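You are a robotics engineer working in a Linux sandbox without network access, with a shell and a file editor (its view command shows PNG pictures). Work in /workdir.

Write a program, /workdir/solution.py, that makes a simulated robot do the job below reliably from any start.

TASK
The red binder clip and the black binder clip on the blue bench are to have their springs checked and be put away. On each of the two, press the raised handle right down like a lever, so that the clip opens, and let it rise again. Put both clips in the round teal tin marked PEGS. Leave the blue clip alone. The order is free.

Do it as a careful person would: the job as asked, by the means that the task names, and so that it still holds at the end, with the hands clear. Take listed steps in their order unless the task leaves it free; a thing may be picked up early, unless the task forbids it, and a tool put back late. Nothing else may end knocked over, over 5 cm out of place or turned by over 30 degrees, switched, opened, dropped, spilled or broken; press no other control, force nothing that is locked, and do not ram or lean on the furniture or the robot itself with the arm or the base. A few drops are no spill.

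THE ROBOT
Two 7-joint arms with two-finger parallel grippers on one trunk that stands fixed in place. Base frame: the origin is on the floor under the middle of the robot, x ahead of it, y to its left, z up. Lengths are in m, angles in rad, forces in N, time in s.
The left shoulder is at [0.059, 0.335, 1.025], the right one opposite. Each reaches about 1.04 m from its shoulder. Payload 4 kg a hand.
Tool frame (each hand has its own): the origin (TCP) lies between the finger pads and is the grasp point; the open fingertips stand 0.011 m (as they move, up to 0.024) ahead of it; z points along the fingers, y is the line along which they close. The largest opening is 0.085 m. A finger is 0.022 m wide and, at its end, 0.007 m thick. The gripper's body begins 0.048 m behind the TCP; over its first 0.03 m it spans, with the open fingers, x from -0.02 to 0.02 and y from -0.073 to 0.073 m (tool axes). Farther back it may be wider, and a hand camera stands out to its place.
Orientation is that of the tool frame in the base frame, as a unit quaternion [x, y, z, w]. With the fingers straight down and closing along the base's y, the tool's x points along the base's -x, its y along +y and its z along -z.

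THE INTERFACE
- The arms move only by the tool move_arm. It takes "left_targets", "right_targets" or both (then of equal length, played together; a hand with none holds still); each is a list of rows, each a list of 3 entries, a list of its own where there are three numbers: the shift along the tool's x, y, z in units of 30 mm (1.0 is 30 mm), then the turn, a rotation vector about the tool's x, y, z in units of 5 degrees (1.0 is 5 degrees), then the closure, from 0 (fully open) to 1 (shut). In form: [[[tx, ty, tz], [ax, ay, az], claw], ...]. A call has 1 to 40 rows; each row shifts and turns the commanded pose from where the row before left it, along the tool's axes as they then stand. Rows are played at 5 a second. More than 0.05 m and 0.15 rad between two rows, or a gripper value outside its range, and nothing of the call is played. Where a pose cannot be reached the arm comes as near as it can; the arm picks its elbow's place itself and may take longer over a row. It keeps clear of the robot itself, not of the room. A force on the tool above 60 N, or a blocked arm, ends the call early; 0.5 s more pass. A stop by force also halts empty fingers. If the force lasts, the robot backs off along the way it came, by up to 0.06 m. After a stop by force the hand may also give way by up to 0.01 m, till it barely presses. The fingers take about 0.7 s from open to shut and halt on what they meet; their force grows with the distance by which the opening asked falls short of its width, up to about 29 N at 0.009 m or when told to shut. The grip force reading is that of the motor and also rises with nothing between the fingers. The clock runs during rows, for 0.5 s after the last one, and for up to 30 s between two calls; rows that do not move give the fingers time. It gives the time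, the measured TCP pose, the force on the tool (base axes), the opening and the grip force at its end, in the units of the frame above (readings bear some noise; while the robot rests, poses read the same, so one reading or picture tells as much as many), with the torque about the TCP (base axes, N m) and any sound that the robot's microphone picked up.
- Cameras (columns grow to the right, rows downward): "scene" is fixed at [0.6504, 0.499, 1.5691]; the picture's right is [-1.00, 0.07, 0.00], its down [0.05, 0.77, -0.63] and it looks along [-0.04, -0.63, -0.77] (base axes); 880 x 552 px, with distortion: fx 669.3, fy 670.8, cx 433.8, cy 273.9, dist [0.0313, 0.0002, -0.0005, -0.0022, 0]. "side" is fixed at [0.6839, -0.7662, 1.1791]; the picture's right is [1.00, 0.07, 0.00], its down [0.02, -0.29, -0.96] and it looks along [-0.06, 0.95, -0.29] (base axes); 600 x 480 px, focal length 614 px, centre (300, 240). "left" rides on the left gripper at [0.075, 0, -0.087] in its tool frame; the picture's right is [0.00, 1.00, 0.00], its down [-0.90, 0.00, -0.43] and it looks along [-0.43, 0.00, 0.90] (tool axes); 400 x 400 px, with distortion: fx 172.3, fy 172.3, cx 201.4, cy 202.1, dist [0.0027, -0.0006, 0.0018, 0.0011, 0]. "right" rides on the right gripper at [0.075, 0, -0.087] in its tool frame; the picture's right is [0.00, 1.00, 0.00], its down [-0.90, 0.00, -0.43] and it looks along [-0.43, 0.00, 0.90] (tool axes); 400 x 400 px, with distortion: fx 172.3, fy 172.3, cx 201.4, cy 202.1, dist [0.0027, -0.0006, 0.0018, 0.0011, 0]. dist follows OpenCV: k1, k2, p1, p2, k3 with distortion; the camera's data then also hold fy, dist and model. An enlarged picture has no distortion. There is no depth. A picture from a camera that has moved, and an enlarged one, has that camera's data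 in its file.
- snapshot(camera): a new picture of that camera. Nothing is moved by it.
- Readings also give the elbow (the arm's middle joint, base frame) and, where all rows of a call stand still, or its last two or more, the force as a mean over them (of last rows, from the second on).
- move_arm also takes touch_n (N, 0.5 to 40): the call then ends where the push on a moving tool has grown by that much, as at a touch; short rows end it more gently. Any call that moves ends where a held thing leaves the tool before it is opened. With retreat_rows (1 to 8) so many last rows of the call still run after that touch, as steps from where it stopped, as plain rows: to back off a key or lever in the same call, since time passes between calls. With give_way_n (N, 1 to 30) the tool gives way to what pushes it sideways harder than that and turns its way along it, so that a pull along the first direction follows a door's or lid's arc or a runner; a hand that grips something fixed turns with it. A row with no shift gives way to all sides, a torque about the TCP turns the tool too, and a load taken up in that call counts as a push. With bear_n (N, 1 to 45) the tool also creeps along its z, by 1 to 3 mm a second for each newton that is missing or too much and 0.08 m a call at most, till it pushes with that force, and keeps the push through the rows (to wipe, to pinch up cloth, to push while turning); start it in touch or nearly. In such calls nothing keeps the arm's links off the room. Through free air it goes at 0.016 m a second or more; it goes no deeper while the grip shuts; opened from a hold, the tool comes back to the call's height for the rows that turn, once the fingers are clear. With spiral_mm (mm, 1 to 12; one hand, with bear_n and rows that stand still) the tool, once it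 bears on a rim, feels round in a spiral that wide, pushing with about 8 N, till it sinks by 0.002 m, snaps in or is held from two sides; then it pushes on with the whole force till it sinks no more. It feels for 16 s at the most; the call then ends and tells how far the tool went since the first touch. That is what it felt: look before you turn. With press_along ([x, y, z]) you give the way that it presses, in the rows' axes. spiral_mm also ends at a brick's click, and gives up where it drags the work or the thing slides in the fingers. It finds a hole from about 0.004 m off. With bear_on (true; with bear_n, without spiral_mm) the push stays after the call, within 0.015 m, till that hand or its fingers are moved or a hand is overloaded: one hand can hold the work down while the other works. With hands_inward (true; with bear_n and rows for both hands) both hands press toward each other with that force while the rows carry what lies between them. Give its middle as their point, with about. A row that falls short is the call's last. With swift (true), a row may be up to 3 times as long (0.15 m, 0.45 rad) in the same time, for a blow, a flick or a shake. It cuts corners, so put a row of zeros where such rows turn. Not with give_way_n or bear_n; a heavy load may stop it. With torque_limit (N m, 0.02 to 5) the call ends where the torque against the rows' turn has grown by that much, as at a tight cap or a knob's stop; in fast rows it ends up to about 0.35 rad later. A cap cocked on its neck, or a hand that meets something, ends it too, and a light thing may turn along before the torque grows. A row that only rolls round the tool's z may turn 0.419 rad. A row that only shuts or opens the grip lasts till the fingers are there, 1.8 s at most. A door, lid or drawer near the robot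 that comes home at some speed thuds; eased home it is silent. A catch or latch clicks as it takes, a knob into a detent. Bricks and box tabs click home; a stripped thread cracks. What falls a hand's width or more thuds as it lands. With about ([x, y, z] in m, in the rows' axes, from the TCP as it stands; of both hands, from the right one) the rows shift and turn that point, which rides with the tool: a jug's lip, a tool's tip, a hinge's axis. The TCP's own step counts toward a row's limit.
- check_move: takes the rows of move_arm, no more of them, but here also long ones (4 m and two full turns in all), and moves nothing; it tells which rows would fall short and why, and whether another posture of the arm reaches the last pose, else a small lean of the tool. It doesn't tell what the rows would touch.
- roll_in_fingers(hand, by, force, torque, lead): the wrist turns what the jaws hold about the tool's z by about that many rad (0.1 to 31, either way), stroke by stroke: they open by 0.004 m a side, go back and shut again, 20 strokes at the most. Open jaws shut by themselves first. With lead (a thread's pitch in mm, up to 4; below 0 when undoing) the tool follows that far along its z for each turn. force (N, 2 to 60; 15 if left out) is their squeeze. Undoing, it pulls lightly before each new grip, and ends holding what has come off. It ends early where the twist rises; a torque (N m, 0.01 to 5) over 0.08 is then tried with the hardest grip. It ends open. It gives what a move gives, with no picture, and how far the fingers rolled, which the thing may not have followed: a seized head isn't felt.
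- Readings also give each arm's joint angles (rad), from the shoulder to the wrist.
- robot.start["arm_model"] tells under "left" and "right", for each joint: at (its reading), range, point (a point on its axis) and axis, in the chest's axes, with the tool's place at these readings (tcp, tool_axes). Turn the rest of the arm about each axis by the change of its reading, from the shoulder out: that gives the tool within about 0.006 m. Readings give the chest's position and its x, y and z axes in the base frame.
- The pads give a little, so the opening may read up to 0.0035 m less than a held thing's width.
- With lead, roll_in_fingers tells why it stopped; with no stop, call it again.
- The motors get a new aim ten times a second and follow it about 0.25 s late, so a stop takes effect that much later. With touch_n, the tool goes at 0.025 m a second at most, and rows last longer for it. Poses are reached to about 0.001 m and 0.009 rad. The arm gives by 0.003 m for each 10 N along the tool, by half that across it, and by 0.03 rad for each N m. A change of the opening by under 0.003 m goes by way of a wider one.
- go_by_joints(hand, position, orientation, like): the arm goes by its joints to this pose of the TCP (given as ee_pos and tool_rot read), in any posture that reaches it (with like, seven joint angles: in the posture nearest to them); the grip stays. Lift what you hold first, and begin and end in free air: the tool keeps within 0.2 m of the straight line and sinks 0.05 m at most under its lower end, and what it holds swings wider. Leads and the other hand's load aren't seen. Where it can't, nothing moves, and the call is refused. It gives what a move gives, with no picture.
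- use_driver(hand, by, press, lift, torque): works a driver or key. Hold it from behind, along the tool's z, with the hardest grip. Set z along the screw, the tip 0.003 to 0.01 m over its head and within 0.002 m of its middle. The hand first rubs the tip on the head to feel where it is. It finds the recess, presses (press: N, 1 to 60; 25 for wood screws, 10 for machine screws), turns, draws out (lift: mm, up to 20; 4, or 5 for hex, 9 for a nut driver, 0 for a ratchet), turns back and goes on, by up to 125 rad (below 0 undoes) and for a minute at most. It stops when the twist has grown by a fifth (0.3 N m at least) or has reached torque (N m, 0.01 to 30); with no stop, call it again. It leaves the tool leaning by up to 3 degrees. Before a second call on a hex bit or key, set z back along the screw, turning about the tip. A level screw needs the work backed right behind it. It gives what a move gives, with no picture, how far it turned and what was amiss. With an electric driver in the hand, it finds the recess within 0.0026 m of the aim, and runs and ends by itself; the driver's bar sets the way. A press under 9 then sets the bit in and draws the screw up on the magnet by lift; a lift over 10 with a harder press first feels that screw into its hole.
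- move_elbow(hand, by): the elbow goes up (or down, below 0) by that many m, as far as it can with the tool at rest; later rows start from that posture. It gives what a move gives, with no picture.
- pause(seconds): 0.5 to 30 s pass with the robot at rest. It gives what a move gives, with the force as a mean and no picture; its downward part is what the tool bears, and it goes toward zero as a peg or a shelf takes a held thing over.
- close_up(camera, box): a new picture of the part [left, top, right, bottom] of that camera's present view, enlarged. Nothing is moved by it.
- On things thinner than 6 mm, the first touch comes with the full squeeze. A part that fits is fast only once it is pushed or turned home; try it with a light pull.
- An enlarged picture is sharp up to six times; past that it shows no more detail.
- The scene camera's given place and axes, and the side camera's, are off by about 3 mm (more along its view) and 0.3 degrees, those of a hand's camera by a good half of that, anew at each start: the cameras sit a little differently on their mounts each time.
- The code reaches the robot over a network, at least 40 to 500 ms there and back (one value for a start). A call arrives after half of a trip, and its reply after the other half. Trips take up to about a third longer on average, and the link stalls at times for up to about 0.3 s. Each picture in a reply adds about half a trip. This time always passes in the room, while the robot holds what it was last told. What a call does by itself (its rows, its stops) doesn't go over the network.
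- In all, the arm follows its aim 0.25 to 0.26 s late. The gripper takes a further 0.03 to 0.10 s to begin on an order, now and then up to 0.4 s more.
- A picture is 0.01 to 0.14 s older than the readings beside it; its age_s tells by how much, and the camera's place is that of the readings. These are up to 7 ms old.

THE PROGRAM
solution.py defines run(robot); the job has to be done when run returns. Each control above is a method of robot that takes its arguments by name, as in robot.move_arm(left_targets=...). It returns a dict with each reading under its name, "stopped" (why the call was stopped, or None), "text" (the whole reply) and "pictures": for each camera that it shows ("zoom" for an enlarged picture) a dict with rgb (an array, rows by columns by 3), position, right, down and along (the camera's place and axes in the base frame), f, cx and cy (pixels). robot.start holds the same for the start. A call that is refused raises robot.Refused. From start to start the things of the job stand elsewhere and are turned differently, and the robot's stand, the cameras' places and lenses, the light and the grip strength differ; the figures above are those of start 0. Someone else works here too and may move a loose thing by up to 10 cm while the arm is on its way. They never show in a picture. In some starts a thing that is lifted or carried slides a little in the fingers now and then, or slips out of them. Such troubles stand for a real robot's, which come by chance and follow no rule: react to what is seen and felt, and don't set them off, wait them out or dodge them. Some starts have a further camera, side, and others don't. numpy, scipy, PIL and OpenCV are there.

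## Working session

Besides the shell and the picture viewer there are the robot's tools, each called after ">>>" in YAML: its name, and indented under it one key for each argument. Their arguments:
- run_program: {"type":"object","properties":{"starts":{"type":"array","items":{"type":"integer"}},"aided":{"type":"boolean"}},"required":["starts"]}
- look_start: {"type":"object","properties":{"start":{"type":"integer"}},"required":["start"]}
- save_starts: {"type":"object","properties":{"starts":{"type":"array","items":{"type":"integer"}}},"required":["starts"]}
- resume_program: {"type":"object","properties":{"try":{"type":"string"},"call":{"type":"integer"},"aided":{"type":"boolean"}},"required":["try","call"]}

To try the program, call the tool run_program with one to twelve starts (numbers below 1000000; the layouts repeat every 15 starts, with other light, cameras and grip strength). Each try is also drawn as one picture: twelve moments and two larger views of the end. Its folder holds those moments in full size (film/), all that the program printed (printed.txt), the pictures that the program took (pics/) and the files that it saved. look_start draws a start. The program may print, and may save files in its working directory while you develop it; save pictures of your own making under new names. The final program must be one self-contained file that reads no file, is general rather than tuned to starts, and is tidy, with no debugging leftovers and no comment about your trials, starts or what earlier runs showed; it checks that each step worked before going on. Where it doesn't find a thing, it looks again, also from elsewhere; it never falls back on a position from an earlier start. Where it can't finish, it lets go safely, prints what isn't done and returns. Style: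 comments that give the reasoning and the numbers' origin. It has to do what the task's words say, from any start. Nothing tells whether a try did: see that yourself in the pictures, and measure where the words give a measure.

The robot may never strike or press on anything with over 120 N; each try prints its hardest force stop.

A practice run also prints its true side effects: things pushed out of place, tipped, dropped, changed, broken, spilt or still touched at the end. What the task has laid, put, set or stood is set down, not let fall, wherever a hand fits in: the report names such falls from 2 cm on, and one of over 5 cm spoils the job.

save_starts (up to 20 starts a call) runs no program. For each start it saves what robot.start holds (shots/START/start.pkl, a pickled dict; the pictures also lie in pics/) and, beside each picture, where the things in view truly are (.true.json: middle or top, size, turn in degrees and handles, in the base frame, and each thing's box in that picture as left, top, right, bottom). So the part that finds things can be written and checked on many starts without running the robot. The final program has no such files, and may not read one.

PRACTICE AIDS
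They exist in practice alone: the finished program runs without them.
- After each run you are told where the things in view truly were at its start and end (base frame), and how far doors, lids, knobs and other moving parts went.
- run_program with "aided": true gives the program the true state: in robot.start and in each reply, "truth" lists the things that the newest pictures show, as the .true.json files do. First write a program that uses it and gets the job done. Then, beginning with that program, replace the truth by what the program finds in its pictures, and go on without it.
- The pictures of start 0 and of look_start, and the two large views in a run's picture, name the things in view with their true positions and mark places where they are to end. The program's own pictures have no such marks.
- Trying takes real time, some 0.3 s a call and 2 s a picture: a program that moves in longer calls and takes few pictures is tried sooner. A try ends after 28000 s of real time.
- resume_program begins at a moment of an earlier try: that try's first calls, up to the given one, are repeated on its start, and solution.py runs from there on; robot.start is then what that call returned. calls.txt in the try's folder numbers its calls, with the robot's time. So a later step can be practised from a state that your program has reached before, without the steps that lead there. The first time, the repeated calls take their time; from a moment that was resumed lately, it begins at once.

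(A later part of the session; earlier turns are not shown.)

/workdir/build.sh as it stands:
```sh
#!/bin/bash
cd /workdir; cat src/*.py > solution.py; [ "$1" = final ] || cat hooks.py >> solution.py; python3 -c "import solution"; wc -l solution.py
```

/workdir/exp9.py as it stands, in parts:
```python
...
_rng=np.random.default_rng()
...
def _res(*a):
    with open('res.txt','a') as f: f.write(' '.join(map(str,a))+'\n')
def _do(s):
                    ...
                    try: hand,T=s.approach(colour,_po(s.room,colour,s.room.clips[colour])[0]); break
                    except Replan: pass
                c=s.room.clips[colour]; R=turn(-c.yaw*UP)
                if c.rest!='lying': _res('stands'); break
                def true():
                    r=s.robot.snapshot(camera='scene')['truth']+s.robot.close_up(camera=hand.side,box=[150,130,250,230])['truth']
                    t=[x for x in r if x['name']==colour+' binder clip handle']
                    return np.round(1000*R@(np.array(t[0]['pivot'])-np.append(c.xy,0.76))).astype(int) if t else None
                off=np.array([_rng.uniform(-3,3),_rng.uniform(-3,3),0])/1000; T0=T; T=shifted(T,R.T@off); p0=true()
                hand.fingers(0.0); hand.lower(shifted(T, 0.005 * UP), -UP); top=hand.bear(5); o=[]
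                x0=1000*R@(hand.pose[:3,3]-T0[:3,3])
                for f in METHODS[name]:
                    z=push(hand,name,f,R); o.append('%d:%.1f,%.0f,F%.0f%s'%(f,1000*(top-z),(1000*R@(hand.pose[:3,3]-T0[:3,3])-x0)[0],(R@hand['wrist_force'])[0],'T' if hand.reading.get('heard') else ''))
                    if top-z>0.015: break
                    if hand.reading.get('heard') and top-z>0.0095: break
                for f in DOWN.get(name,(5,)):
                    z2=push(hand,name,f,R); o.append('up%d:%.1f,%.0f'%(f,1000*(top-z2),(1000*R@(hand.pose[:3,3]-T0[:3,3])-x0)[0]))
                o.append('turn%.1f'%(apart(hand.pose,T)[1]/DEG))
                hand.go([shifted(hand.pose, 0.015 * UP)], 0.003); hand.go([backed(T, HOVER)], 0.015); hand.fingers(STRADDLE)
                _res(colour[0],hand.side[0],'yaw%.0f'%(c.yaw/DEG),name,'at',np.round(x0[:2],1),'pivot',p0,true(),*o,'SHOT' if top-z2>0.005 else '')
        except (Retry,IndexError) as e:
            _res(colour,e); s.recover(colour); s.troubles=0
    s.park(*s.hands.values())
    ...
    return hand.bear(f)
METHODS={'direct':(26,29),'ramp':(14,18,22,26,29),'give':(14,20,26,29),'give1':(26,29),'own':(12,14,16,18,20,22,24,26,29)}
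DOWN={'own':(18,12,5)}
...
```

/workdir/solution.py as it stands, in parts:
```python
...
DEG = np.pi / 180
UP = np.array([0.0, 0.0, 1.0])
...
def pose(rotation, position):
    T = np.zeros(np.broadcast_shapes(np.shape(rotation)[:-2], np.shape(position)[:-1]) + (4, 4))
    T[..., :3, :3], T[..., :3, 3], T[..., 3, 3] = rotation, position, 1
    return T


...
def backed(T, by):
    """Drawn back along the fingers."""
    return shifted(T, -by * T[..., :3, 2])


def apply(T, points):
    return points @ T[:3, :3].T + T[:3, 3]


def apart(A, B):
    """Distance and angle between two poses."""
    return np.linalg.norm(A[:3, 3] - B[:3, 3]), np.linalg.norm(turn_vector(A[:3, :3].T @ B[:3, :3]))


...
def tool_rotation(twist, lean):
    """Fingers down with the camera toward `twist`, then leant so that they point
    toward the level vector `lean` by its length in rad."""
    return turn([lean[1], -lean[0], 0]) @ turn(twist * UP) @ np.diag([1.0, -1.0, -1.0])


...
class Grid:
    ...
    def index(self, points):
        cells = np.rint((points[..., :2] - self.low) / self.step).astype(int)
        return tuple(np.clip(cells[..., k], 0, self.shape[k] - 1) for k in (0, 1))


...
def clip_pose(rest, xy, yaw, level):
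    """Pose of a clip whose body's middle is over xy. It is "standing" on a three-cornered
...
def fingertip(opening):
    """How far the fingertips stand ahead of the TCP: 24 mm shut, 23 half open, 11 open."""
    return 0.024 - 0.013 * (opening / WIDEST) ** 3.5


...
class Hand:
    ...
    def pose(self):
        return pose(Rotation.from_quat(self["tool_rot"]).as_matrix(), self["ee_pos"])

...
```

```bash
cd /workdir; tail -n 30 runs/035_*/res.txt
```

```text
b r yaw-33 give at [-0.1 -1.4] pivot [-10   2   3] [16 -5 14] 14:1.2,-1,F-1 20:6.4,-7,F-3 26:24.9,-15,F1T up5:24.9,-15 turn0.3 SHOT
b r yaw94 own at [-2.4 -3.3] pivot [-4 -1 14] [-5 -1 14] 12:1.0,-0,F-1 14:2.8,-1,F-2 16:4.5,-2,F-2 18:7.1,-3,F-1 20:9.5,-3,F-1 22:10.6,-4,F-2T up18:8.3,-4 up12:3.8,-3 up5:-0.5,-4 turn0.5 
b r yaw94 give at [ 1.9 -1.1] pivot [-5 -1 14] [-8  2 14] 14:2.4,-2,F-1 20:7.8,-4,F-2 26:10.3,-4,F-1T up5:0.0,-2 turn0.6 
b r yaw94 own at [0.3 0.8] pivot [-5 -1 14] [-6 -1 14] 12:1.0,0,F-1 14:2.2,-0,F-2 16:4.7,-1,F-2 18:6.6,-2,F-1 20:8.7,-3,F-1 22:10.2,-3,F-2T up18:7.8,-3 up12:3.0,-3 up5:-0.2,-4 turn0.6 
b r yaw95 give1 at [-2.4  0.7] pivot [-4 -2 14] [-7  1 14] 26:11.1,-3,F-1T up5:0.4,-1 turn1.2 
r l yaw1 give at [ 1.5 -2.4] pivot [-4  0 14] [-1  2 14] 14:2.3,-1,F-1 20:7.7,-4,F-1 26:10.2,-5,F-1T up5:-0.3,-9 turn0.8 
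r l yaw1 own at [ 3.7 -0.9] pivot [-4 -1 14] [-2 -1 14] 12:0.3,0,F-2 14:2.1,-1,F-2 16:3.9,-2,F-3 18:6.3,-3,F-3 20:8.2,-3,F-3 22:9.5,-4,F-2T 24:10.4,-4,F-2 26:10.4,-3,F-3 29:10.4,-4,F-1 up18:7.7,-5 up12:3.0,-8 up5:0.1,-10 turn0.5 
r l yaw1 give1 at [2.9 1.5] pivot [-5 -1 14] [ 0  1 14] 26:10.1,-2,F-2T up5:-0.1,-7 turn0.5 
r l yaw1 direct at [-0.7  0.3] pivot [-4 -1 14] [ 2 -1 14] 26:10.7,2,F-7T up5:-0.4,0 turn0.8 
```

```bash
cd /workdir && python3 - <<'EOF'
s=open('exp9.py').read()
s=s[:s.index("METHODS={")]+'''METHODS={'direct':(26,29,33,38)}
DOWN={}
YAWS=(-1.6,1.6)
SERIES=[('black',True,['direct']*9),('red',True,['direct']*9)]
@functools.lru_cache
def presses():
    end = apply(clip_pose("lying", (0, 0), 0, 0), np.array([-0.017, -0.0118, 0])) + 0.0019 * UP
    ways = list(itertools.product((0, np.pi), (4, 9, 14)))
    return (np.array([backed(pose(tool_rotation(twist, [tilt * DEG, 0]), end), fingertip(0)) for twist, tilt in ways]),
            np.array([(tilt - 4) / 3 for _, tilt in ways]))
'''
s=s.replace("off=np.array([_rng.uniform(-3,3),_rng.uniform(-3,3),0])/1000","off=np.array([(0,2,-2,4,-3,6,1,-4,-5)[n],_rng.uniform(-3,3),0])/1000")
s=s.replace("np.round(x0[:2],1)","np.round(x0,1)").replace("                o.append('turn%.1f'%(apart(hand.pose,T)[1]/DEG))\n","")
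s=s.replace("_res(colour[0],hand.side[0],'yaw%.0f'%(c.yaw/DEG),name,'at',","_res(colour[0],hand.side[0],'y%.0f'%(c.yaw/DEG),").replace("'pivot',","")
open('exp9.py','w').write(s)
EOF
./build.sh; cat exp9.py >> solution.py
```

```text
1502 solution.py
```

>>> run_program:
  starts: [118,121]
  aided: true

```text
start 118: the program ran to its end; ended at 650 s after 402 calls; force stops 0; side effects: none; picture: runs/036_start118/film.png
truly, at the start (base frame, m): red binder clip handle middle [0.689, -0.027, 0.772], turned to -0.0 degrees (shut 0.0, open 32.0); black binder clip handle middle [0.694, -0.192, 0.772], turned to -0.0 degrees (shut 0.0, open 32.0); binder clip middle [0.681, -0.021, 0.772], turned 54.0 degrees; peg tin middle [0.85, -0.138, 0.786], turned 96.0 degrees; binder clip middle [0.704, -0.195, 0.772], turned -112.0 degrees; lid middle [0.79, 0.192, 0.923], turned -115.0 degrees; blue binder clip handle middle [0.594, -0.051, 0.772], turned to -0.0 degrees (shut 0.0, open 32.0); nozzle cap middle [0.765, 0.25, 0.898], turned -112.0 degrees; binder clip middle [0.604, -0.051, 0.772], turned -90.0 degrees; ribbon roll middle [0.662, 0.228, 0.774], turned -90.0 degrees; black fabric weight middle [0.612, 0.29, 0.766], turned -85.0 degrees; glue nozzle middle [0.765, 0.25, 0.886], turned -112.0 degrees; pin tin lid middle [0.726, 0.319, 0.867], turned to -0.0 degrees (shut 0.0, open 120.0); floral fabric piece middle [0.711, -0.474, 0.773]; lining roll middle [0.585, 0.487, 0.895], turned 50.0 degrees; stiffener bottle middle [0.79, 0.192, 0.844], turned -115.0 degrees
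truly, at the end (base frame, m): red binder clip handle middle [0.761, 0.069, 0.78], turned to -0.0 degrees (shut 0.0, open 32.0); black binder clip handle middle [0.767, -0.089, 0.774], turned to -0.0 degrees (shut 0.0, open 32.0); binder clip middle [0.753, 0.063, 0.779], turned -141.0 degrees; peg tin middle [0.85, -0.138, 0.786], turned 96.0 degrees; binder clip middle [0.764, -0.088, 0.764], turned -22.0 degrees; lining roll middle [0.585, 0.487, 0.895], turned 50.0 degrees; pin tin lid middle [0.726, 0.319, 0.867], turned to -0.0 degrees (shut 0.0, open 120.0); lining roll middle [0.562, 0.553, 0.915], turned -20.0 degrees; black fabric weight middle [0.612, 0.29, 0.766], turned -85.0 degrees; nozzle cap middle [0.765, 0.25, 0.898], turned -112.0 degrees; glue nozzle middle [0.765, 0.25, 0.886], turned -112.0 degrees; ribbon roll middle [0.662, 0.228, 0.774], turned -90.0 degrees; pin tin middle [0.73, 0.318, 0.814], turned -105.0 degrees; lid middle [0.79, 0.192, 0.923], turned -115.0 degrees; spare glue bottle middle [0.765, 0.25, 0.818], turned -112.0 degrees; stiffener bottle middle [0.79, 0.192, 0.844], turned -115.0 degrees
truly, parts that move: red binder clip handle turns from 0 (shut) to 32 (open) degrees: -0 at the start, -0 to 32 on the way, -0 at the end; black binder clip handle turns from 0 (shut) to 32 (open) degrees: -0 at the start, -0 to 32 on the way, -0 at the end; blue binder clip handle turns from 0 (shut) to 32 (open) degrees: -0 at the start, -0 to -0 on the way, -0 at the end; pin tin lid turns from 0 (shut) to 120 (open) degrees: -0 at the start, -0 to -0 on the way, -0 at the end

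start 121: the program ran to its end; ended at 677 s after 388 calls; force stops 0; side effects: lining roll tipped; lining roll on the floor; lining roll was pushed out of place; picture: runs/036_start121/film.png
truly, at the start (base frame, m): red binder clip handle middle [0.653, 0.127, 0.772], turned to -0.0 degrees (shut 0.0, open 32.0); black binder clip handle middle [0.67, -0.202, 0.772], turned to -0.0 degrees (shut 0.0, open 32.0); binder clip middle [0.643, 0.124, 0.772], turned 100.0 degrees; peg tin middle [0.914, 0.055, 0.786], turned -164.0 degrees; binder clip middle [0.662, -0.195, 0.772], turned 42.0 degrees; lining roll middle [0.562, 0.553, 0.915], turned -20.0 degrees; lining roll middle [0.585, 0.487, 0.895], turned 50.0 degrees; blue binder clip handle middle [0.594, -0.051, 0.772], turned to -0.0 degrees (shut 0.0, open 32.0); binder clip middle [0.604, -0.051, 0.772], turned -90.0 degrees; white work board middle [0.726, 0.522, 0.762], turned -87.0 degrees; floral fabric piece middle [0.711, -0.474, 0.773]
truly, at the end (base frame, m): red binder clip handle middle [0.729, 0.161, 0.762], turned to -0.0 degrees (shut 0.0, open 32.0); black binder clip handle middle [0.802, -0.03, 0.762], turned to -0.0 degrees (shut 0.0, open 32.0); binder clip middle [0.73, 0.162, 0.772], turned 34.0 degrees; peg tin middle [0.914, 0.055, 0.786], turned -164.0 degrees; binder clip middle [0.803, -0.031, 0.772], turned -38.0 degrees; lining roll middle [0.585, 0.487, 0.895], turned 50.0 degrees; pin tin lid middle [0.726, 0.319, 0.867], turned to -0.0 degrees (shut 0.0, open 120.0); black fabric weight middle [0.612, 0.29, 0.766], turned -85.0 degrees; nozzle cap middle [0.765, 0.25, 0.898], turned -112.0 degrees; glue nozzle middle [0.765, 0.25, 0.886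], turned -112.0 degrees; ribbon roll middle [0.662, 0.228, 0.774], turned -90.0 degrees; pin tin middle [0.73, 0.318, 0.814], turned -105.0 degrees; lid middle [0.79, 0.192, 0.923], turned -115.0 degrees; spare glue bottle middle [0.765, 0.25, 0.818], turned -112.0 degrees; stiffener bottle middle [0.79, 0.192, 0.844], turned -115.0 degrees; blue binder clip handle middle [0.594, -0.051, 0.772], turned to -0.0 degrees (shut 0.0, open 32.0)
truly, parts that move: red binder clip handle turns from 0 (shut) to 32 (open) degrees: -0 at the start, -0 to 32 on the way, -0 at the end; black binder clip handle turns from 0 (shut) to 32 (open) degrees: -0 at the start, -0 to 32 on the way, -0 at the end; blue binder clip handle turns from 0 (shut) to 32 (open) degrees: -0 at the start, -0 to -0 on the way, -0 at the end; pin tin lid turns from 0 (shut) to 120 (open) degrees: -0 at the start, -0 to -0 on the way, -0 at the end
```

```bash
cd /workdir; cat runs/036_*/res.txt | tr -s ' '
```

```text
b r y32 [0.2 0.8 0.2] [-6 2 3] [7 2 3] 26:1.2,1,F-8 29:11.1,3,F-8T up5:0.8,-0 
b r y32 [2.4 1.3 0.2] [-8 2 3] [9 3 3] 26:0.6,2,F-8 29:10.5,2,F-9T up5:0.1,0 
b r y30 [-1.5 -4.3 -0.2] [-6 2 3] [ 9 -8 14] 26:1.1,2,F-8 29:11.8,3,F-7T up5:23.8,-0 SHOT
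b r y-19 [ 4.3 -2.5 0.2] [-5 1 14] [ 0 4 14] 26:10.0,1,F-5T up5:-0.5,0 
b r y-21 [-3.1 0.9 -0.2] [-4 2 14] [ 0 4 14] 26:10.2,0,F-8T up5:-0.1,1 
b r y-20 [ 5.6 -2.4 0.3] [-5 1 14] [ 0 4 14] 26:10.0,1,F-7T up5:-0.6,1 
b r y-20 [2.2 0.5 0.2] [-4 1 14] [ 2 5 14] 26:10.3,1,F-6T up5:-0.5,0 
b r y-21 [-3.6 0.8 -0.1] [-5 2 14] [ 0 5 14] 26:10.4,1,F-7T up5:-0.1,2 
b r y-23 [-4.3 -1.9 -0.3] [-4 2 14] [ 1 5 14] 26:10.4,1,F-6T up5:-0.2,2 
r r y32 [ 1.2 -0.3 0. ] [-7 1 3] [8 2 3] 26:0.6,2,F-9 29:0.7,2,F-10 33:10.7,3,F-11T up5:0.2,1 
r r y32 [ 3.3 -1.1 0.2] [-7 2 3] [11 2 3] 26:7.7,1,F-6 29:10.6,3,F-8T up5:0.2,1 
r r y32 [-1.2 0.9 -0.1] [-7 2 3] [8 2 3] 26:1.4,2,F-8 29:10.6,3,F-9T up5:0.3,1 
r l y33 [ 4. -2.4 0.3] [-6 0 3] [-1 3 3] 26:4.4,-5,F-8 29:10.2,-4,F-7 33:10.7,-4,F-10T up5:-0.5,0 
r l y34 [-2.3 1.8 -0.1] [-6 0 3] [ 2 -4 3] 26:10.6,-2,F-6T up5:-0.8,1 
r l y37 [6.7 0.7 0.6] [-6 0 3] [ 2 -4 3] 26:9.8,-2,F-6 29:10.5,-2,F-8T up5:-0.7,0 
r l y38 [ 1.4 -0.1 0.3] [-6 1 3] [ 1 -4 3] 26:9.8,-3,F-6 29:10.6,-2,F-9T up5:-0.4,0 
r l y37 [-3.6 -0.3 -0.4] [-7 0 3] [4 0 3] 26:8.4,-2,F-6 29:10.8,-1,F-7T up5:-0.5,-0 
r l y36 [-5.6 -1.4 -1. ] [-7 1 3] [ 3 -3 19] 26:4.0,-5,F-7 29:22.2,-2,F-8T up5:22.1,-2 SHOT
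b l y-36 [ 2.1 -2.4 0. ] [-6 1 3] [11 3 3] 26:0.6,1,F-9 29:10.5,3,F-7T up5:0.4,0 
b l y-35 [2.6 0.9 0.4] [-7 0 3] [10 1 3] 26:1.1,1,F-8 29:10.8,3,F-7T up5:0.6,-0 
b l y-35 [-1.2 0.6 -0.2] [-6 1 3] [8 2 3] 26:0.8,2,F-8 29:10.9,3,F-7T up5:0.5,1 
b l y-34 [ 4. -3. 0.5] [-7 1 3] [8 2 3] 26:8.9,1,F-7 29:10.6,3,F-9T up5:0.4,1 
b l y-33 [-2.1 1.8 -0.2] [-7 1 3] [10 1 3] 26:1.4,2,F-10 29:11.2,3,F-8T up5:0.8,1 
b l y-33 [ 6.9 -1.6 1.1] [-7 1 3] [17 4 3] 26:1.0,2,F-9 29:10.9,3,F-9T up5:0.7,0 
b l y-44 [ 1.9 -0.8 0.4] [-7 1 3] [13 4 3] 26:9.9,2,F-7 29:11.6,3,F-10T up5:2.6,1 
black list index out of range
r r y29 [ 1.4 -0.9 0. ] [-7 0 3] [8 0 3] 26:0.7,2,F-9 29:10.7,3,F-9T up5:0.4,1 
r r y29 [ 2.8 -1. 0. ] [-6 0 3] [11 1 3] 26:0.6,1,F-8 29:10.4,2,F-9T up5:0.1,0 
r l y29 [-1.9 -1.1 0. ] [-7 1 3] [5 2 3] 26:1.7,-1,F-7 29:10.6,-0,F-8T up5:-0.2,1 
r l y29 [ 3.9 -4. 0.6] [-7 1 3] [2 6 3] 26:6.5,-3,F-9 29:9.9,-3,F-8 33:11.2,-3,F-11 38:11.9,-2,F-10T up5:0.2,1 
r l y32 [-1.9 -0.1 -0.2] [-7 2 3] [4 1 3] 26:10.5,-1,F-5T up5:-0.6,0 
r l y33 [6.4 0.4 1. ] [-10 0 3] [-1 -2 3] 26:10.1,-1,F-7T up5:-0.4,-1 
r l y31 [ 1. -0.4 0.4] [-11 0 3] [-1 -5 3] 26:9.7,-1,F-6 29:10.6,-1,F-10T up5:-0.6,0 
r l y33 [-5.1 0.6 0. ] [-10 -1 3] [-2 -4 3] 26:10.6,-2,F-5T up5:-0.5,0 
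r l y35 [-4.5 -1.9 -0.1] [-10 0 3] [ 2 -1 3] 26:10.4,-1,F-6T up5:-0.4,-0 
```

```bash
cd /workdir; ls; ls src; wc -l src/*.py; cat build.sh; ls runs | tail -20
```

```text
base.py
build.sh
cal.pkl
collect.py
cols.pkl
dev.py
exp1.py
exp2.py
exp3.py
exp4.py
exp5.py
exp6.py
exp7.py
exp8.py
exp9.py
faults.py
faults2.py
faults3.py
faults4.py
hooks.py
lg.sh
meas.py
mont.py
par.pkl
pics
r1.txt
r2.txt
rooms.pkl
runs
shots
show.py
sol_022.py
sol_031.py
sol_final1.py
sol_v2.py
solution.py
src
src_skew
src_v1
src_v2
src_v3
src_v4
src_v5
st.py
start0
t_blue.py
t_cal.py
t_col.py
t_fit.py
t_fit2.py
t_h.py
t_hard.py
t_hard2.py
t_hard3.py
t_lvl.py
t_par.py
t_par2.py
t_plan.py
t_rand.py
t_rooms.py
t_spots.py
t_tin.py
t_tin2.py
t_tinfit.py
t_tinviews.py
t_x.py
tinviews.pkl
a_geom.py
b_view.py
c_find.py
d_clip.py
e_room.py
f_plan.py
g_job.py
   95 src/a_geom.py
  133 src/b_view.py
   90 src/c_find.py
  199 src/d_clip.py
  144 src/e_room.py
  296 src/f_plan.py
  490 src/g_job.py
 1447 total
#!/bin/bash
cd /workdir; cat src/*.py > solution.py; [ "$1" = final ] || cat hooks.py >> solution.py; python3 -c "import solution"; wc -l solution.py
028_start123
028_start124
029_start117
030_start112
030_start114
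030_start117
031_start117
031_start127
031_start129
031_start132
031_start142
031_start147
032_start132
033_start0
034_start118
034_start121
034_start132
035_start118
036_start118
036_start121
```

```bash
cd /workdir; ls runs/036_start121 runs/036_start121/film; cat runs/036_start121/printed.txt | head -50; cat runs/036_start121/log.txt | cut -c1-220 | head -120
```

```text
runs/036_start121:
calls.txt
film
film.png
log.txt
pics
printed.txt
res.txt
solution.py

runs/036_start121/film:
00_0s.png
01_59s.png
02_135s.png
03_182s.png
04_243s.png
05_315s.png
06_432s.png
07_473s.png
08_532s.png
09_567s.png
10_623s.png
11_677s.png
>> survey ()
   calibrate () = 0.7611 4.5s
   find_tin () = ([0.914 0.056] 0.8282) 1.3s
     #43 zoom  clip[0.643, 0.124, 0.772] y100 t0 tin[0.914, 0.055] clip[0.662, -0.195, 0.772] y42 t0 clip[0.604, -0.051, 0.772] y-90 t0
   fit_clip () = (0.6939 standing(0.6448,0.1304,100) 0.4137 0.0835) 0.7s
     #46 zoom  clip[0.643, 0.124, 0.772] y100 t0 tin[0.914, 0.055] clip[0.662, -0.195, 0.772] y42 t0 clip[0.604, -0.051, 0.772] y-90 t0
   fit_clip () = (0.6614 standing(0.5992,-0.0570,-89) -0.1719 0.1709) 0.8s
     #48 zoom  clip[0.643, 0.124, 0.772] y100 t0 tin[0.914, 0.055] clip[0.662, -0.195, 0.772] y42 t0 clip[0.604, -0.051, 0.772] y-90 t0
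   fit_clip () = (0.7359 standing(0.6686,-0.1937,42) -0.1717 0.0538) 0.8s
     #49 r 6 [0.7194 -0.1044 0.8554 tw0 ln-0,-0] w37.7 F0  
     #50 r 3 [0.7189 -0.1047 0.8551 tw-0 ln-0,-0] w0.1 F1  
     #51 r 8 [0.7207 -0.1058 0.8199 tw-0 ln-0,-0] w0.1 F1 {'touch_n': 3} 
     #52 r 10 [0.7199 -0.1042 0.7925 tw-0 ln0,0] w0.1 F1 {'touch_n': 3} 
   lower ([0.7200 -0.1050 0.7921 tw0 ln0,0]) = 0.00043 0.0s
     #53 r 10 [0.7202 -0.1041 0.7839 tw-0 ln0,0] w0.1 F5 {'bear_n': 4} 
     #54 r 8 [0.7197 -0.1037 0.8524 tw0 ln0,0] w0.1 F1  
     #55 r 3 [0.7195 -0.1034 0.8529 tw0 ln-0,-0] w38.1 F0  
   calibrate () = 0.7599 4.5s
>> lay (black dict)
   plan_laying () = (opt(1.9 right [0.6527 -0.2053 0.7918 tw41 ln-3,-11]) lying(0.7050,0.0300,330)) 8.1s
     #56 r 8 [0.6571 -0.1936 0.8572 tw41 ln-3,-11] w38.1 F1  
     #57 zoom  clip[0.643, 0.124, 0.772] y100 t0 tin[0.914, 0.055] clip[0.662, -0.195, 0.772] y42 t0 clip[0.604, -0.051, 0.772] y-90 t0
   fit_clip () = (0.5507 standing(0.6701,-0.1941,43) -0.0858 0.0475) 0.8s
     #58 r 8 [0.6556 -0.2005 0.8199 tw42 ln-3,-11] w38.1 F0 {'touch_n': 3} 
     #59 r 10 [0.6526 -0.2062 0.7917 tw42 ln-4,-11] w38.1 F1 {'touch_n': 3} 
     #60 r 1 [0.6552 -0.2058 0.7924 tw42 ln-4,-11] w38.1 F1 {'touch_n': 3} 
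   lower ([0.6543 -0.2059 0.7918 tw42 ln-3,-11]) = 0.00065 0.0s
     #61 r 3 [0.6552 -0.2058 0.7921 tw42 ln-4,-11] w20.6 F0  
     #62 r 3 [0.6548 -0.2016 0.8114 tw42 ln-3,-11] w20.6 F1  
     #63 r 19 [0.6865 0.0300 0.8227 tw-31 ln2,45] w20.6 F1  
     #64 r 1 [0.6873 0.0276 0.8232 tw-31 ln2,45] w20.6 F1 {'touch_n': 3} 
     #65 r 1 [0.6859 0.0304 0.8235 tw-31 ln2,45] w20.6 F1 {'touch_n': 3} 
     #66 r 10 [0.6871 0.0283 0.7962 tw-31 ln2,46] w20.6 F0 {'touch_n': 3} 
   lower ([0.6865 0.0290 0.7953 tw-31 ln2,45] [-0. -0. -1.]) = 0.00088 0.0s
     #67 r 3 [0.6870 0.0283 0.7961 tw-31 ln2,46] w34.3 F1  
     #68 r 13 [0.6604 0.0433 0.8482 tw-31 ln2,45] w34.3 F2  
     #69 r 3 [0.6603 0.0434 0.8481 tw-31 ln2,46] w38.4 F1  
     #71 l 10 [0.6800 0.0430 0.8772 tw-30 ln3,-1] w38.5 F1  
     #72 zoom  clip[0.643, 0.124, 0.772] y100 t0 tin[0.914, 0.055] clip[0.696, 0.033, 0.772] y-36 t90 clip[0.604, -0.051, 0.772] y-90 t0
   fit_clip () = (0.6662 lying(0.6990,0.0289,-36) -0.2285 0.0237) 0.8s
     #73 l 2 [0.6783 0.0444 0.8787 tw-36 ln3,-3] w38.5 F1  
     #74 zoom  clip[0.643, 0.124, 0.772] y100 t0 tin[0.914, 0.055] clip[0.696, 0.033, 0.772] y-36 t90 clip[0.604, -0.051, 0.772] y-90 t0
   fit_clip () = (0.6860 lying(0.6987,0.0299,-36) -0.2342 0.0240) 0.7s
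     #76 zoom  clip[0.643, 0.124, 0.772] y100 t0 tin[0.914, 0.055] clip[0.696, 0.033, 0.772] y-36 t90 clip[0.604, -0.051, 0.772] y-90 t0
     #77 l 3 [0.6784 0.0447 0.8785 tw-36 ln3,-3] w0.1 F0  
     #78 l 8 [0.6801 0.0394 0.8417 tw-36 ln3,-3] w0.1 F1 {'touch_n': 3} 
     #79 l 10 [0.6779 0.0409 0.8125 tw-36 ln3,-2] w0.1 F1 {'touch_n': 3} 
     #80 l 1 [0.6801 0.0401 0.8141 tw-36 ln3,-2] w0.1 F0 {'touch_n': 3} 
   lower ([0.6794 0.0403 0.8136 tw-36 ln3,-2] [-0. -0. -1.]) = 0.00055 0.0s
     #81 l 10 [0.6813 0.0395 0.8086 tw-36 ln3,-2] w0.1 F5 {'bear_n': 5} 
     #82 l 10 [0.6821 0.0388 0.8080 tw-36 ln4,-3] w0.1 F27 {'bear_n': 26} 
     #83 l 10 [0.6841 0.0385 0.7981 tw-36 ln4,-3] w0.1 F30 {'bear_n': 29}  heard: thud
     #84 l 10 [0.6817 0.0396 0.8082 tw-36 ln3,-2] w0.1 F5 {'bear_n': 5} 
     #85 l 6 [0.6813 0.0394 0.8197 tw-36 ln3,-2] w0.1 F1  
     #86 l 4 [0.6764 0.0418 0.8771 tw-36 ln3,-2] w0.1 F1  
     #87 l 3 [0.6761 0.0423 0.8775 tw-36 ln3,-2] w38.1 F1  
     #89 zoom  clip[0.643, 0.124, 0.772] y100 t0 tin[0.914, 0.055] clip[0.711, 0.025, 0.772] y-36 t90 clip[0.604, -0.051, 0.772] y-90 t0
     #90 l 1 [0.6764 0.0463 0.8786 tw-36 ln3,-2] w38.1 F1  
     #91 zoom  clip[0.643, 0.124, 0.772] y100 t0 tin[0.914, 0.055] clip[0.711, 0.025, 0.772] y-36 t90 clip[0.604, -0.051, 0.772] y-90 t0
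   fit_clip () = (0.7124 lying(0.7143,0.0216,-36) -0.2555 0.0190) 1.0s
     #92 l 1 [0.6913 0.0392 0.8788 tw-36 ln3,-2] w38.1 F1  
     #93 zoom  clip[0.643, 0.124, 0.772] y100 t0 tin[0.914, 0.055] clip[0.711, 0.025, 0.772] y-36 t90 clip[0.604, -0.051, 0.772] y-90 t0
   fit_clip () = (0.7221 lying(0.7143,0.0219,-35) -0.2564 0.0195) 1.2s
     #95 zoom  clip[0.643, 0.124, 0.772] y100 t0 tin[0.914, 0.055] clip[0.711, 0.025, 0.772] y-36 t90 clip[0.604, -0.051, 0.772] y-90 t0
     #96 l 3 [0.6914 0.0393 0.8790 tw-36 ln3,-2] w0.0 F2  
     #97 l 8 [0.6985 0.0316 0.8427 tw-35 ln3,-3] w0.0 F1 {'touch_n': 3} 
     #98 l 1 [0.6984 0.0339 0.8413 tw-35 ln4,-2] w0.0 F1 {'touch_n': 3} 
     #99 l 10 [0.6993 0.0340 0.8119 tw-35 ln3,-2] w0.0 F1 {'touch_n': 3} 
     #100 l 1 [0.6981 0.0339 0.8144 tw-36 ln3,-2] w0.0 F1 {'touch_n': 3} 
   lower ([0.6984 0.0338 0.8136 tw-35 ln3,-2] [-0. -0. -1.]) = 0.00085 0.0s
     #101 l 10 [0.6991 0.0337 0.8090 tw-36 ln3,-2] w0.0 F5 {'bear_n': 5} 
     #102 l 10 [0.7003 0.0329 0.8079 tw-36 ln3,-3] w0.0 F26 {'bear_n': 26} 
     #103 l 10 [0.7022 0.0324 0.7982 tw-36 ln4,-3] w0.0 F29 {'bear_n': 29}  heard: thud
     #104 l 10 [0.6993 0.0342 0.8084 tw-36 ln3,-2] w0.0 F5 {'bear_n': 5} 
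     #105 l 6 [0.6994 0.0336 0.8187 tw-36 ln3,-2] w0.0 F1  
     #106 l 4 [0.6928 0.0357 0.8785 tw-35 ln3,-3] w0.0 F1  
     #107 l 3 [0.6930 0.0355 0.8789 tw-35 ln3,-3] w37.9 F1  
     #109 zoom  clip[0.643, 0.124, 0.772] y100 t0 tin[0.914, 0.055] clip[0.725, 0.015, 0.772] y-36 t90 clip[0.604, -0.051, 0.772] y-90 t0
     #110 l 1 [0.6940 0.0375 0.8792 tw-35 ln3,-2] w37.9 F1  
     #111 zoom  clip[0.643, 0.124, 0.772] y100 t0 tin[0.914, 0.055] clip[0.725, 0.015, 0.772] y-36 t90 clip[0.604, -0.051, 0.772] y-90 t0
   fit_clip () = (0.6947 lying(0.7283,0.0120,-35) -0.2592 0.0220) 0.8s
     #112 l 1 [0.7074 0.0276 0.8785 tw-35 ln3,-2] w37.9 F1  
     #113 zoom  clip[0.643, 0.124, 0.772] y100 t0 tin[0.914, 0.055] clip[0.725, 0.015, 0.772] y-36 t90 clip[0.604, -0.051, 0.772] y-90 t0
   fit_clip () = (0.7033 lying(0.7274,0.0122,-35) -0.2384 0.0222) 0.9s
     #115 zoom  clip[0.643, 0.124, 0.772] y100 t0 tin[0.914, 0.055] clip[0.725, 0.015, 0.772] y-36 t90 clip[0.604, -0.051, 0.772] y-90 t0
     #116 l 3 [0.7073 0.0274 0.8787 tw-35 ln3,-2] w0.0 F1  
     #117 l 8 [0.7064 0.0272 0.8407 tw-35 ln3,-3] w0.0 F1 {'touch_n': 3} 
     #118 l 1 [0.7077 0.0273 0.8416 tw-36 ln3,-2] w0.0 F1 {'touch_n': 3} 
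     #119 l 10 [0.7091 0.0250 0.8146 tw-36 ln3,-2] w0.0 F1 {'touch_n': 3} 
     #120 l 1 [0.7088 0.0262 0.8142 tw-35 ln4,-3] w0.0 F1 {'touch_n': 3} 
   lower ([0.7083 0.0264 0.8136 tw-35 ln3,-2] [-0. -0. -1.]) = 0.00065 0.0s
     #121 l 10 [0.7090 0.0261 0.8084 tw-35 ln4,-3] w0.0 F5 {'bear_n': 5} 
     #122 l 10 [0.7113 0.0253 0.8076 tw-36 ln4,-3] w0.0 F27 {'bear_n': 26} 
     #123 l 10 [0.7122 0.0252 0.7975 tw-36 ln5,-4] w0.0 F28 {'bear_n': 29}  heard: thud
     #124 l 10 [0.7098 0.0262 0.8079 tw-35 ln4,-3] w0.0 F6 {'bear_n': 5} 
     #125 l 6 [0.7091 0.0257 0.8196 tw-35 ln3,-3] w0.0 F1  
     #126 l 4 [0.7042 0.0301 0.8787 tw-35 ln3,-3] w0.0 F1  
     #127 l 3 [0.7040 0.0301 0.8779 tw-35 ln3,-3] w38.0 F0  
     #129 zoom  clip[0.643, 0.124, 0.772] y100 t0 tin[0.914, 0.055] clip[0.737, 0.007, 0.772] y-35 t90 clip[0.604, -0.051, 0.772] y-90 t0
     #130 l 1 [0.7056 0.0281 0.8781 tw-36 ln3,-2] w38.0 F0  
     #131 zoom  clip[0.643, 0.124, 0.772] y100 t0 tin[0.914, 0.055] clip[0.737, 0.007, 0.772] y-35 t90 clip[0.604, -0.051, 0.772] y-90 t0
   fit_clip () = (0.6775 lying(0.7404,0.0042,-34) -0.2601 0.0229) 0.9s
     #132 l 1 [0.7198 0.0198 0.8774 tw-34 ln3,-3] w38.0 F1  
     #133 zoom  clip[0.643, 0.124, 0.772] y100 t0 tin[0.914, 0.055] clip[0.737, 0.007, 0.772] y-35 t90 clip[0.604, -0.051, 0.772] y-90 t0
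   fit_clip () = (0.6732 lying(0.7405,0.0045,-34) -0.2418 0.0242) 0.9s
     #135 zoom  clip[0.643, 0.124, 0.772] y100 t0 tin[0.914, 0.055] clip[0.737, 0.007, 0.772] y-35 t90 clip[0.604, -0.051, 0.772] y-90 t0
     #136 l 3 [0.7199 0.0200 0.8774 tw-34 ln3,-3] w0.0 F1  
     #137 l 8 [0.7236 0.0122 0.8433 tw-34 ln4,-2] w0.0 F1 {'touch_n': 3} 
     #138 l 1 [0.7249 0.0124 0.8415 tw-34 ln4,-2] w0.0 F1 {'touch_n': 3} 
     #139 l 10 [0.7238 0.0125 0.8125 tw-34 ln3,-3] w0.0 F1 {'touch_n': 3} 
   lower ([0.7244 0.0126 0.8136 tw-34 ln3,-2] [-0. -0. -1.]) = -0.0011 0.0s
     #140 l 10 [0.7241 0.0121 0.8091 tw-34 ln3,-3] w0.0 F5 {'bear_n': 5} 
     #141 l 10 [0.7257 0.0122 0.8002 tw-34 ln4,-3] w0.0 F23 {'bear_n': 26} 
     #142 l 10 [0.7275 0.0112 0.7985 tw-34 ln4,-3] w0.0 F31 {'bear_n': 29}  heard: thud
     #143 l 10 [0.7257 0.0120 0.8087 tw-34 ln3,-2] w0.0 F6 {'bear_n': 5} 
     #144 l 6 [0.7239 0.0126 0.8182 tw-34 ln3,-2] w0.0 F0  
     #145 l 5 [0.7205 0.0152 0.8802 tw-34 ln3,-2] w0.0 F1  
     #146 l 3 [0.7204 0.0152 0.8801 tw-34 ln3,-3] w38.2 F1  
     #148 zoom  clip[0.643, 0.124, 0.772] y100 t0 tin[0.914, 0.055] clip[0.75, 0.001, 0.772] y-33 t90 clip[0.604, -0.051, 0.772] y-90 t0
     #149 l 1 [0.7191 0.0195 0.8778 tw-34 ln3,-2] w38.2 F2  
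```

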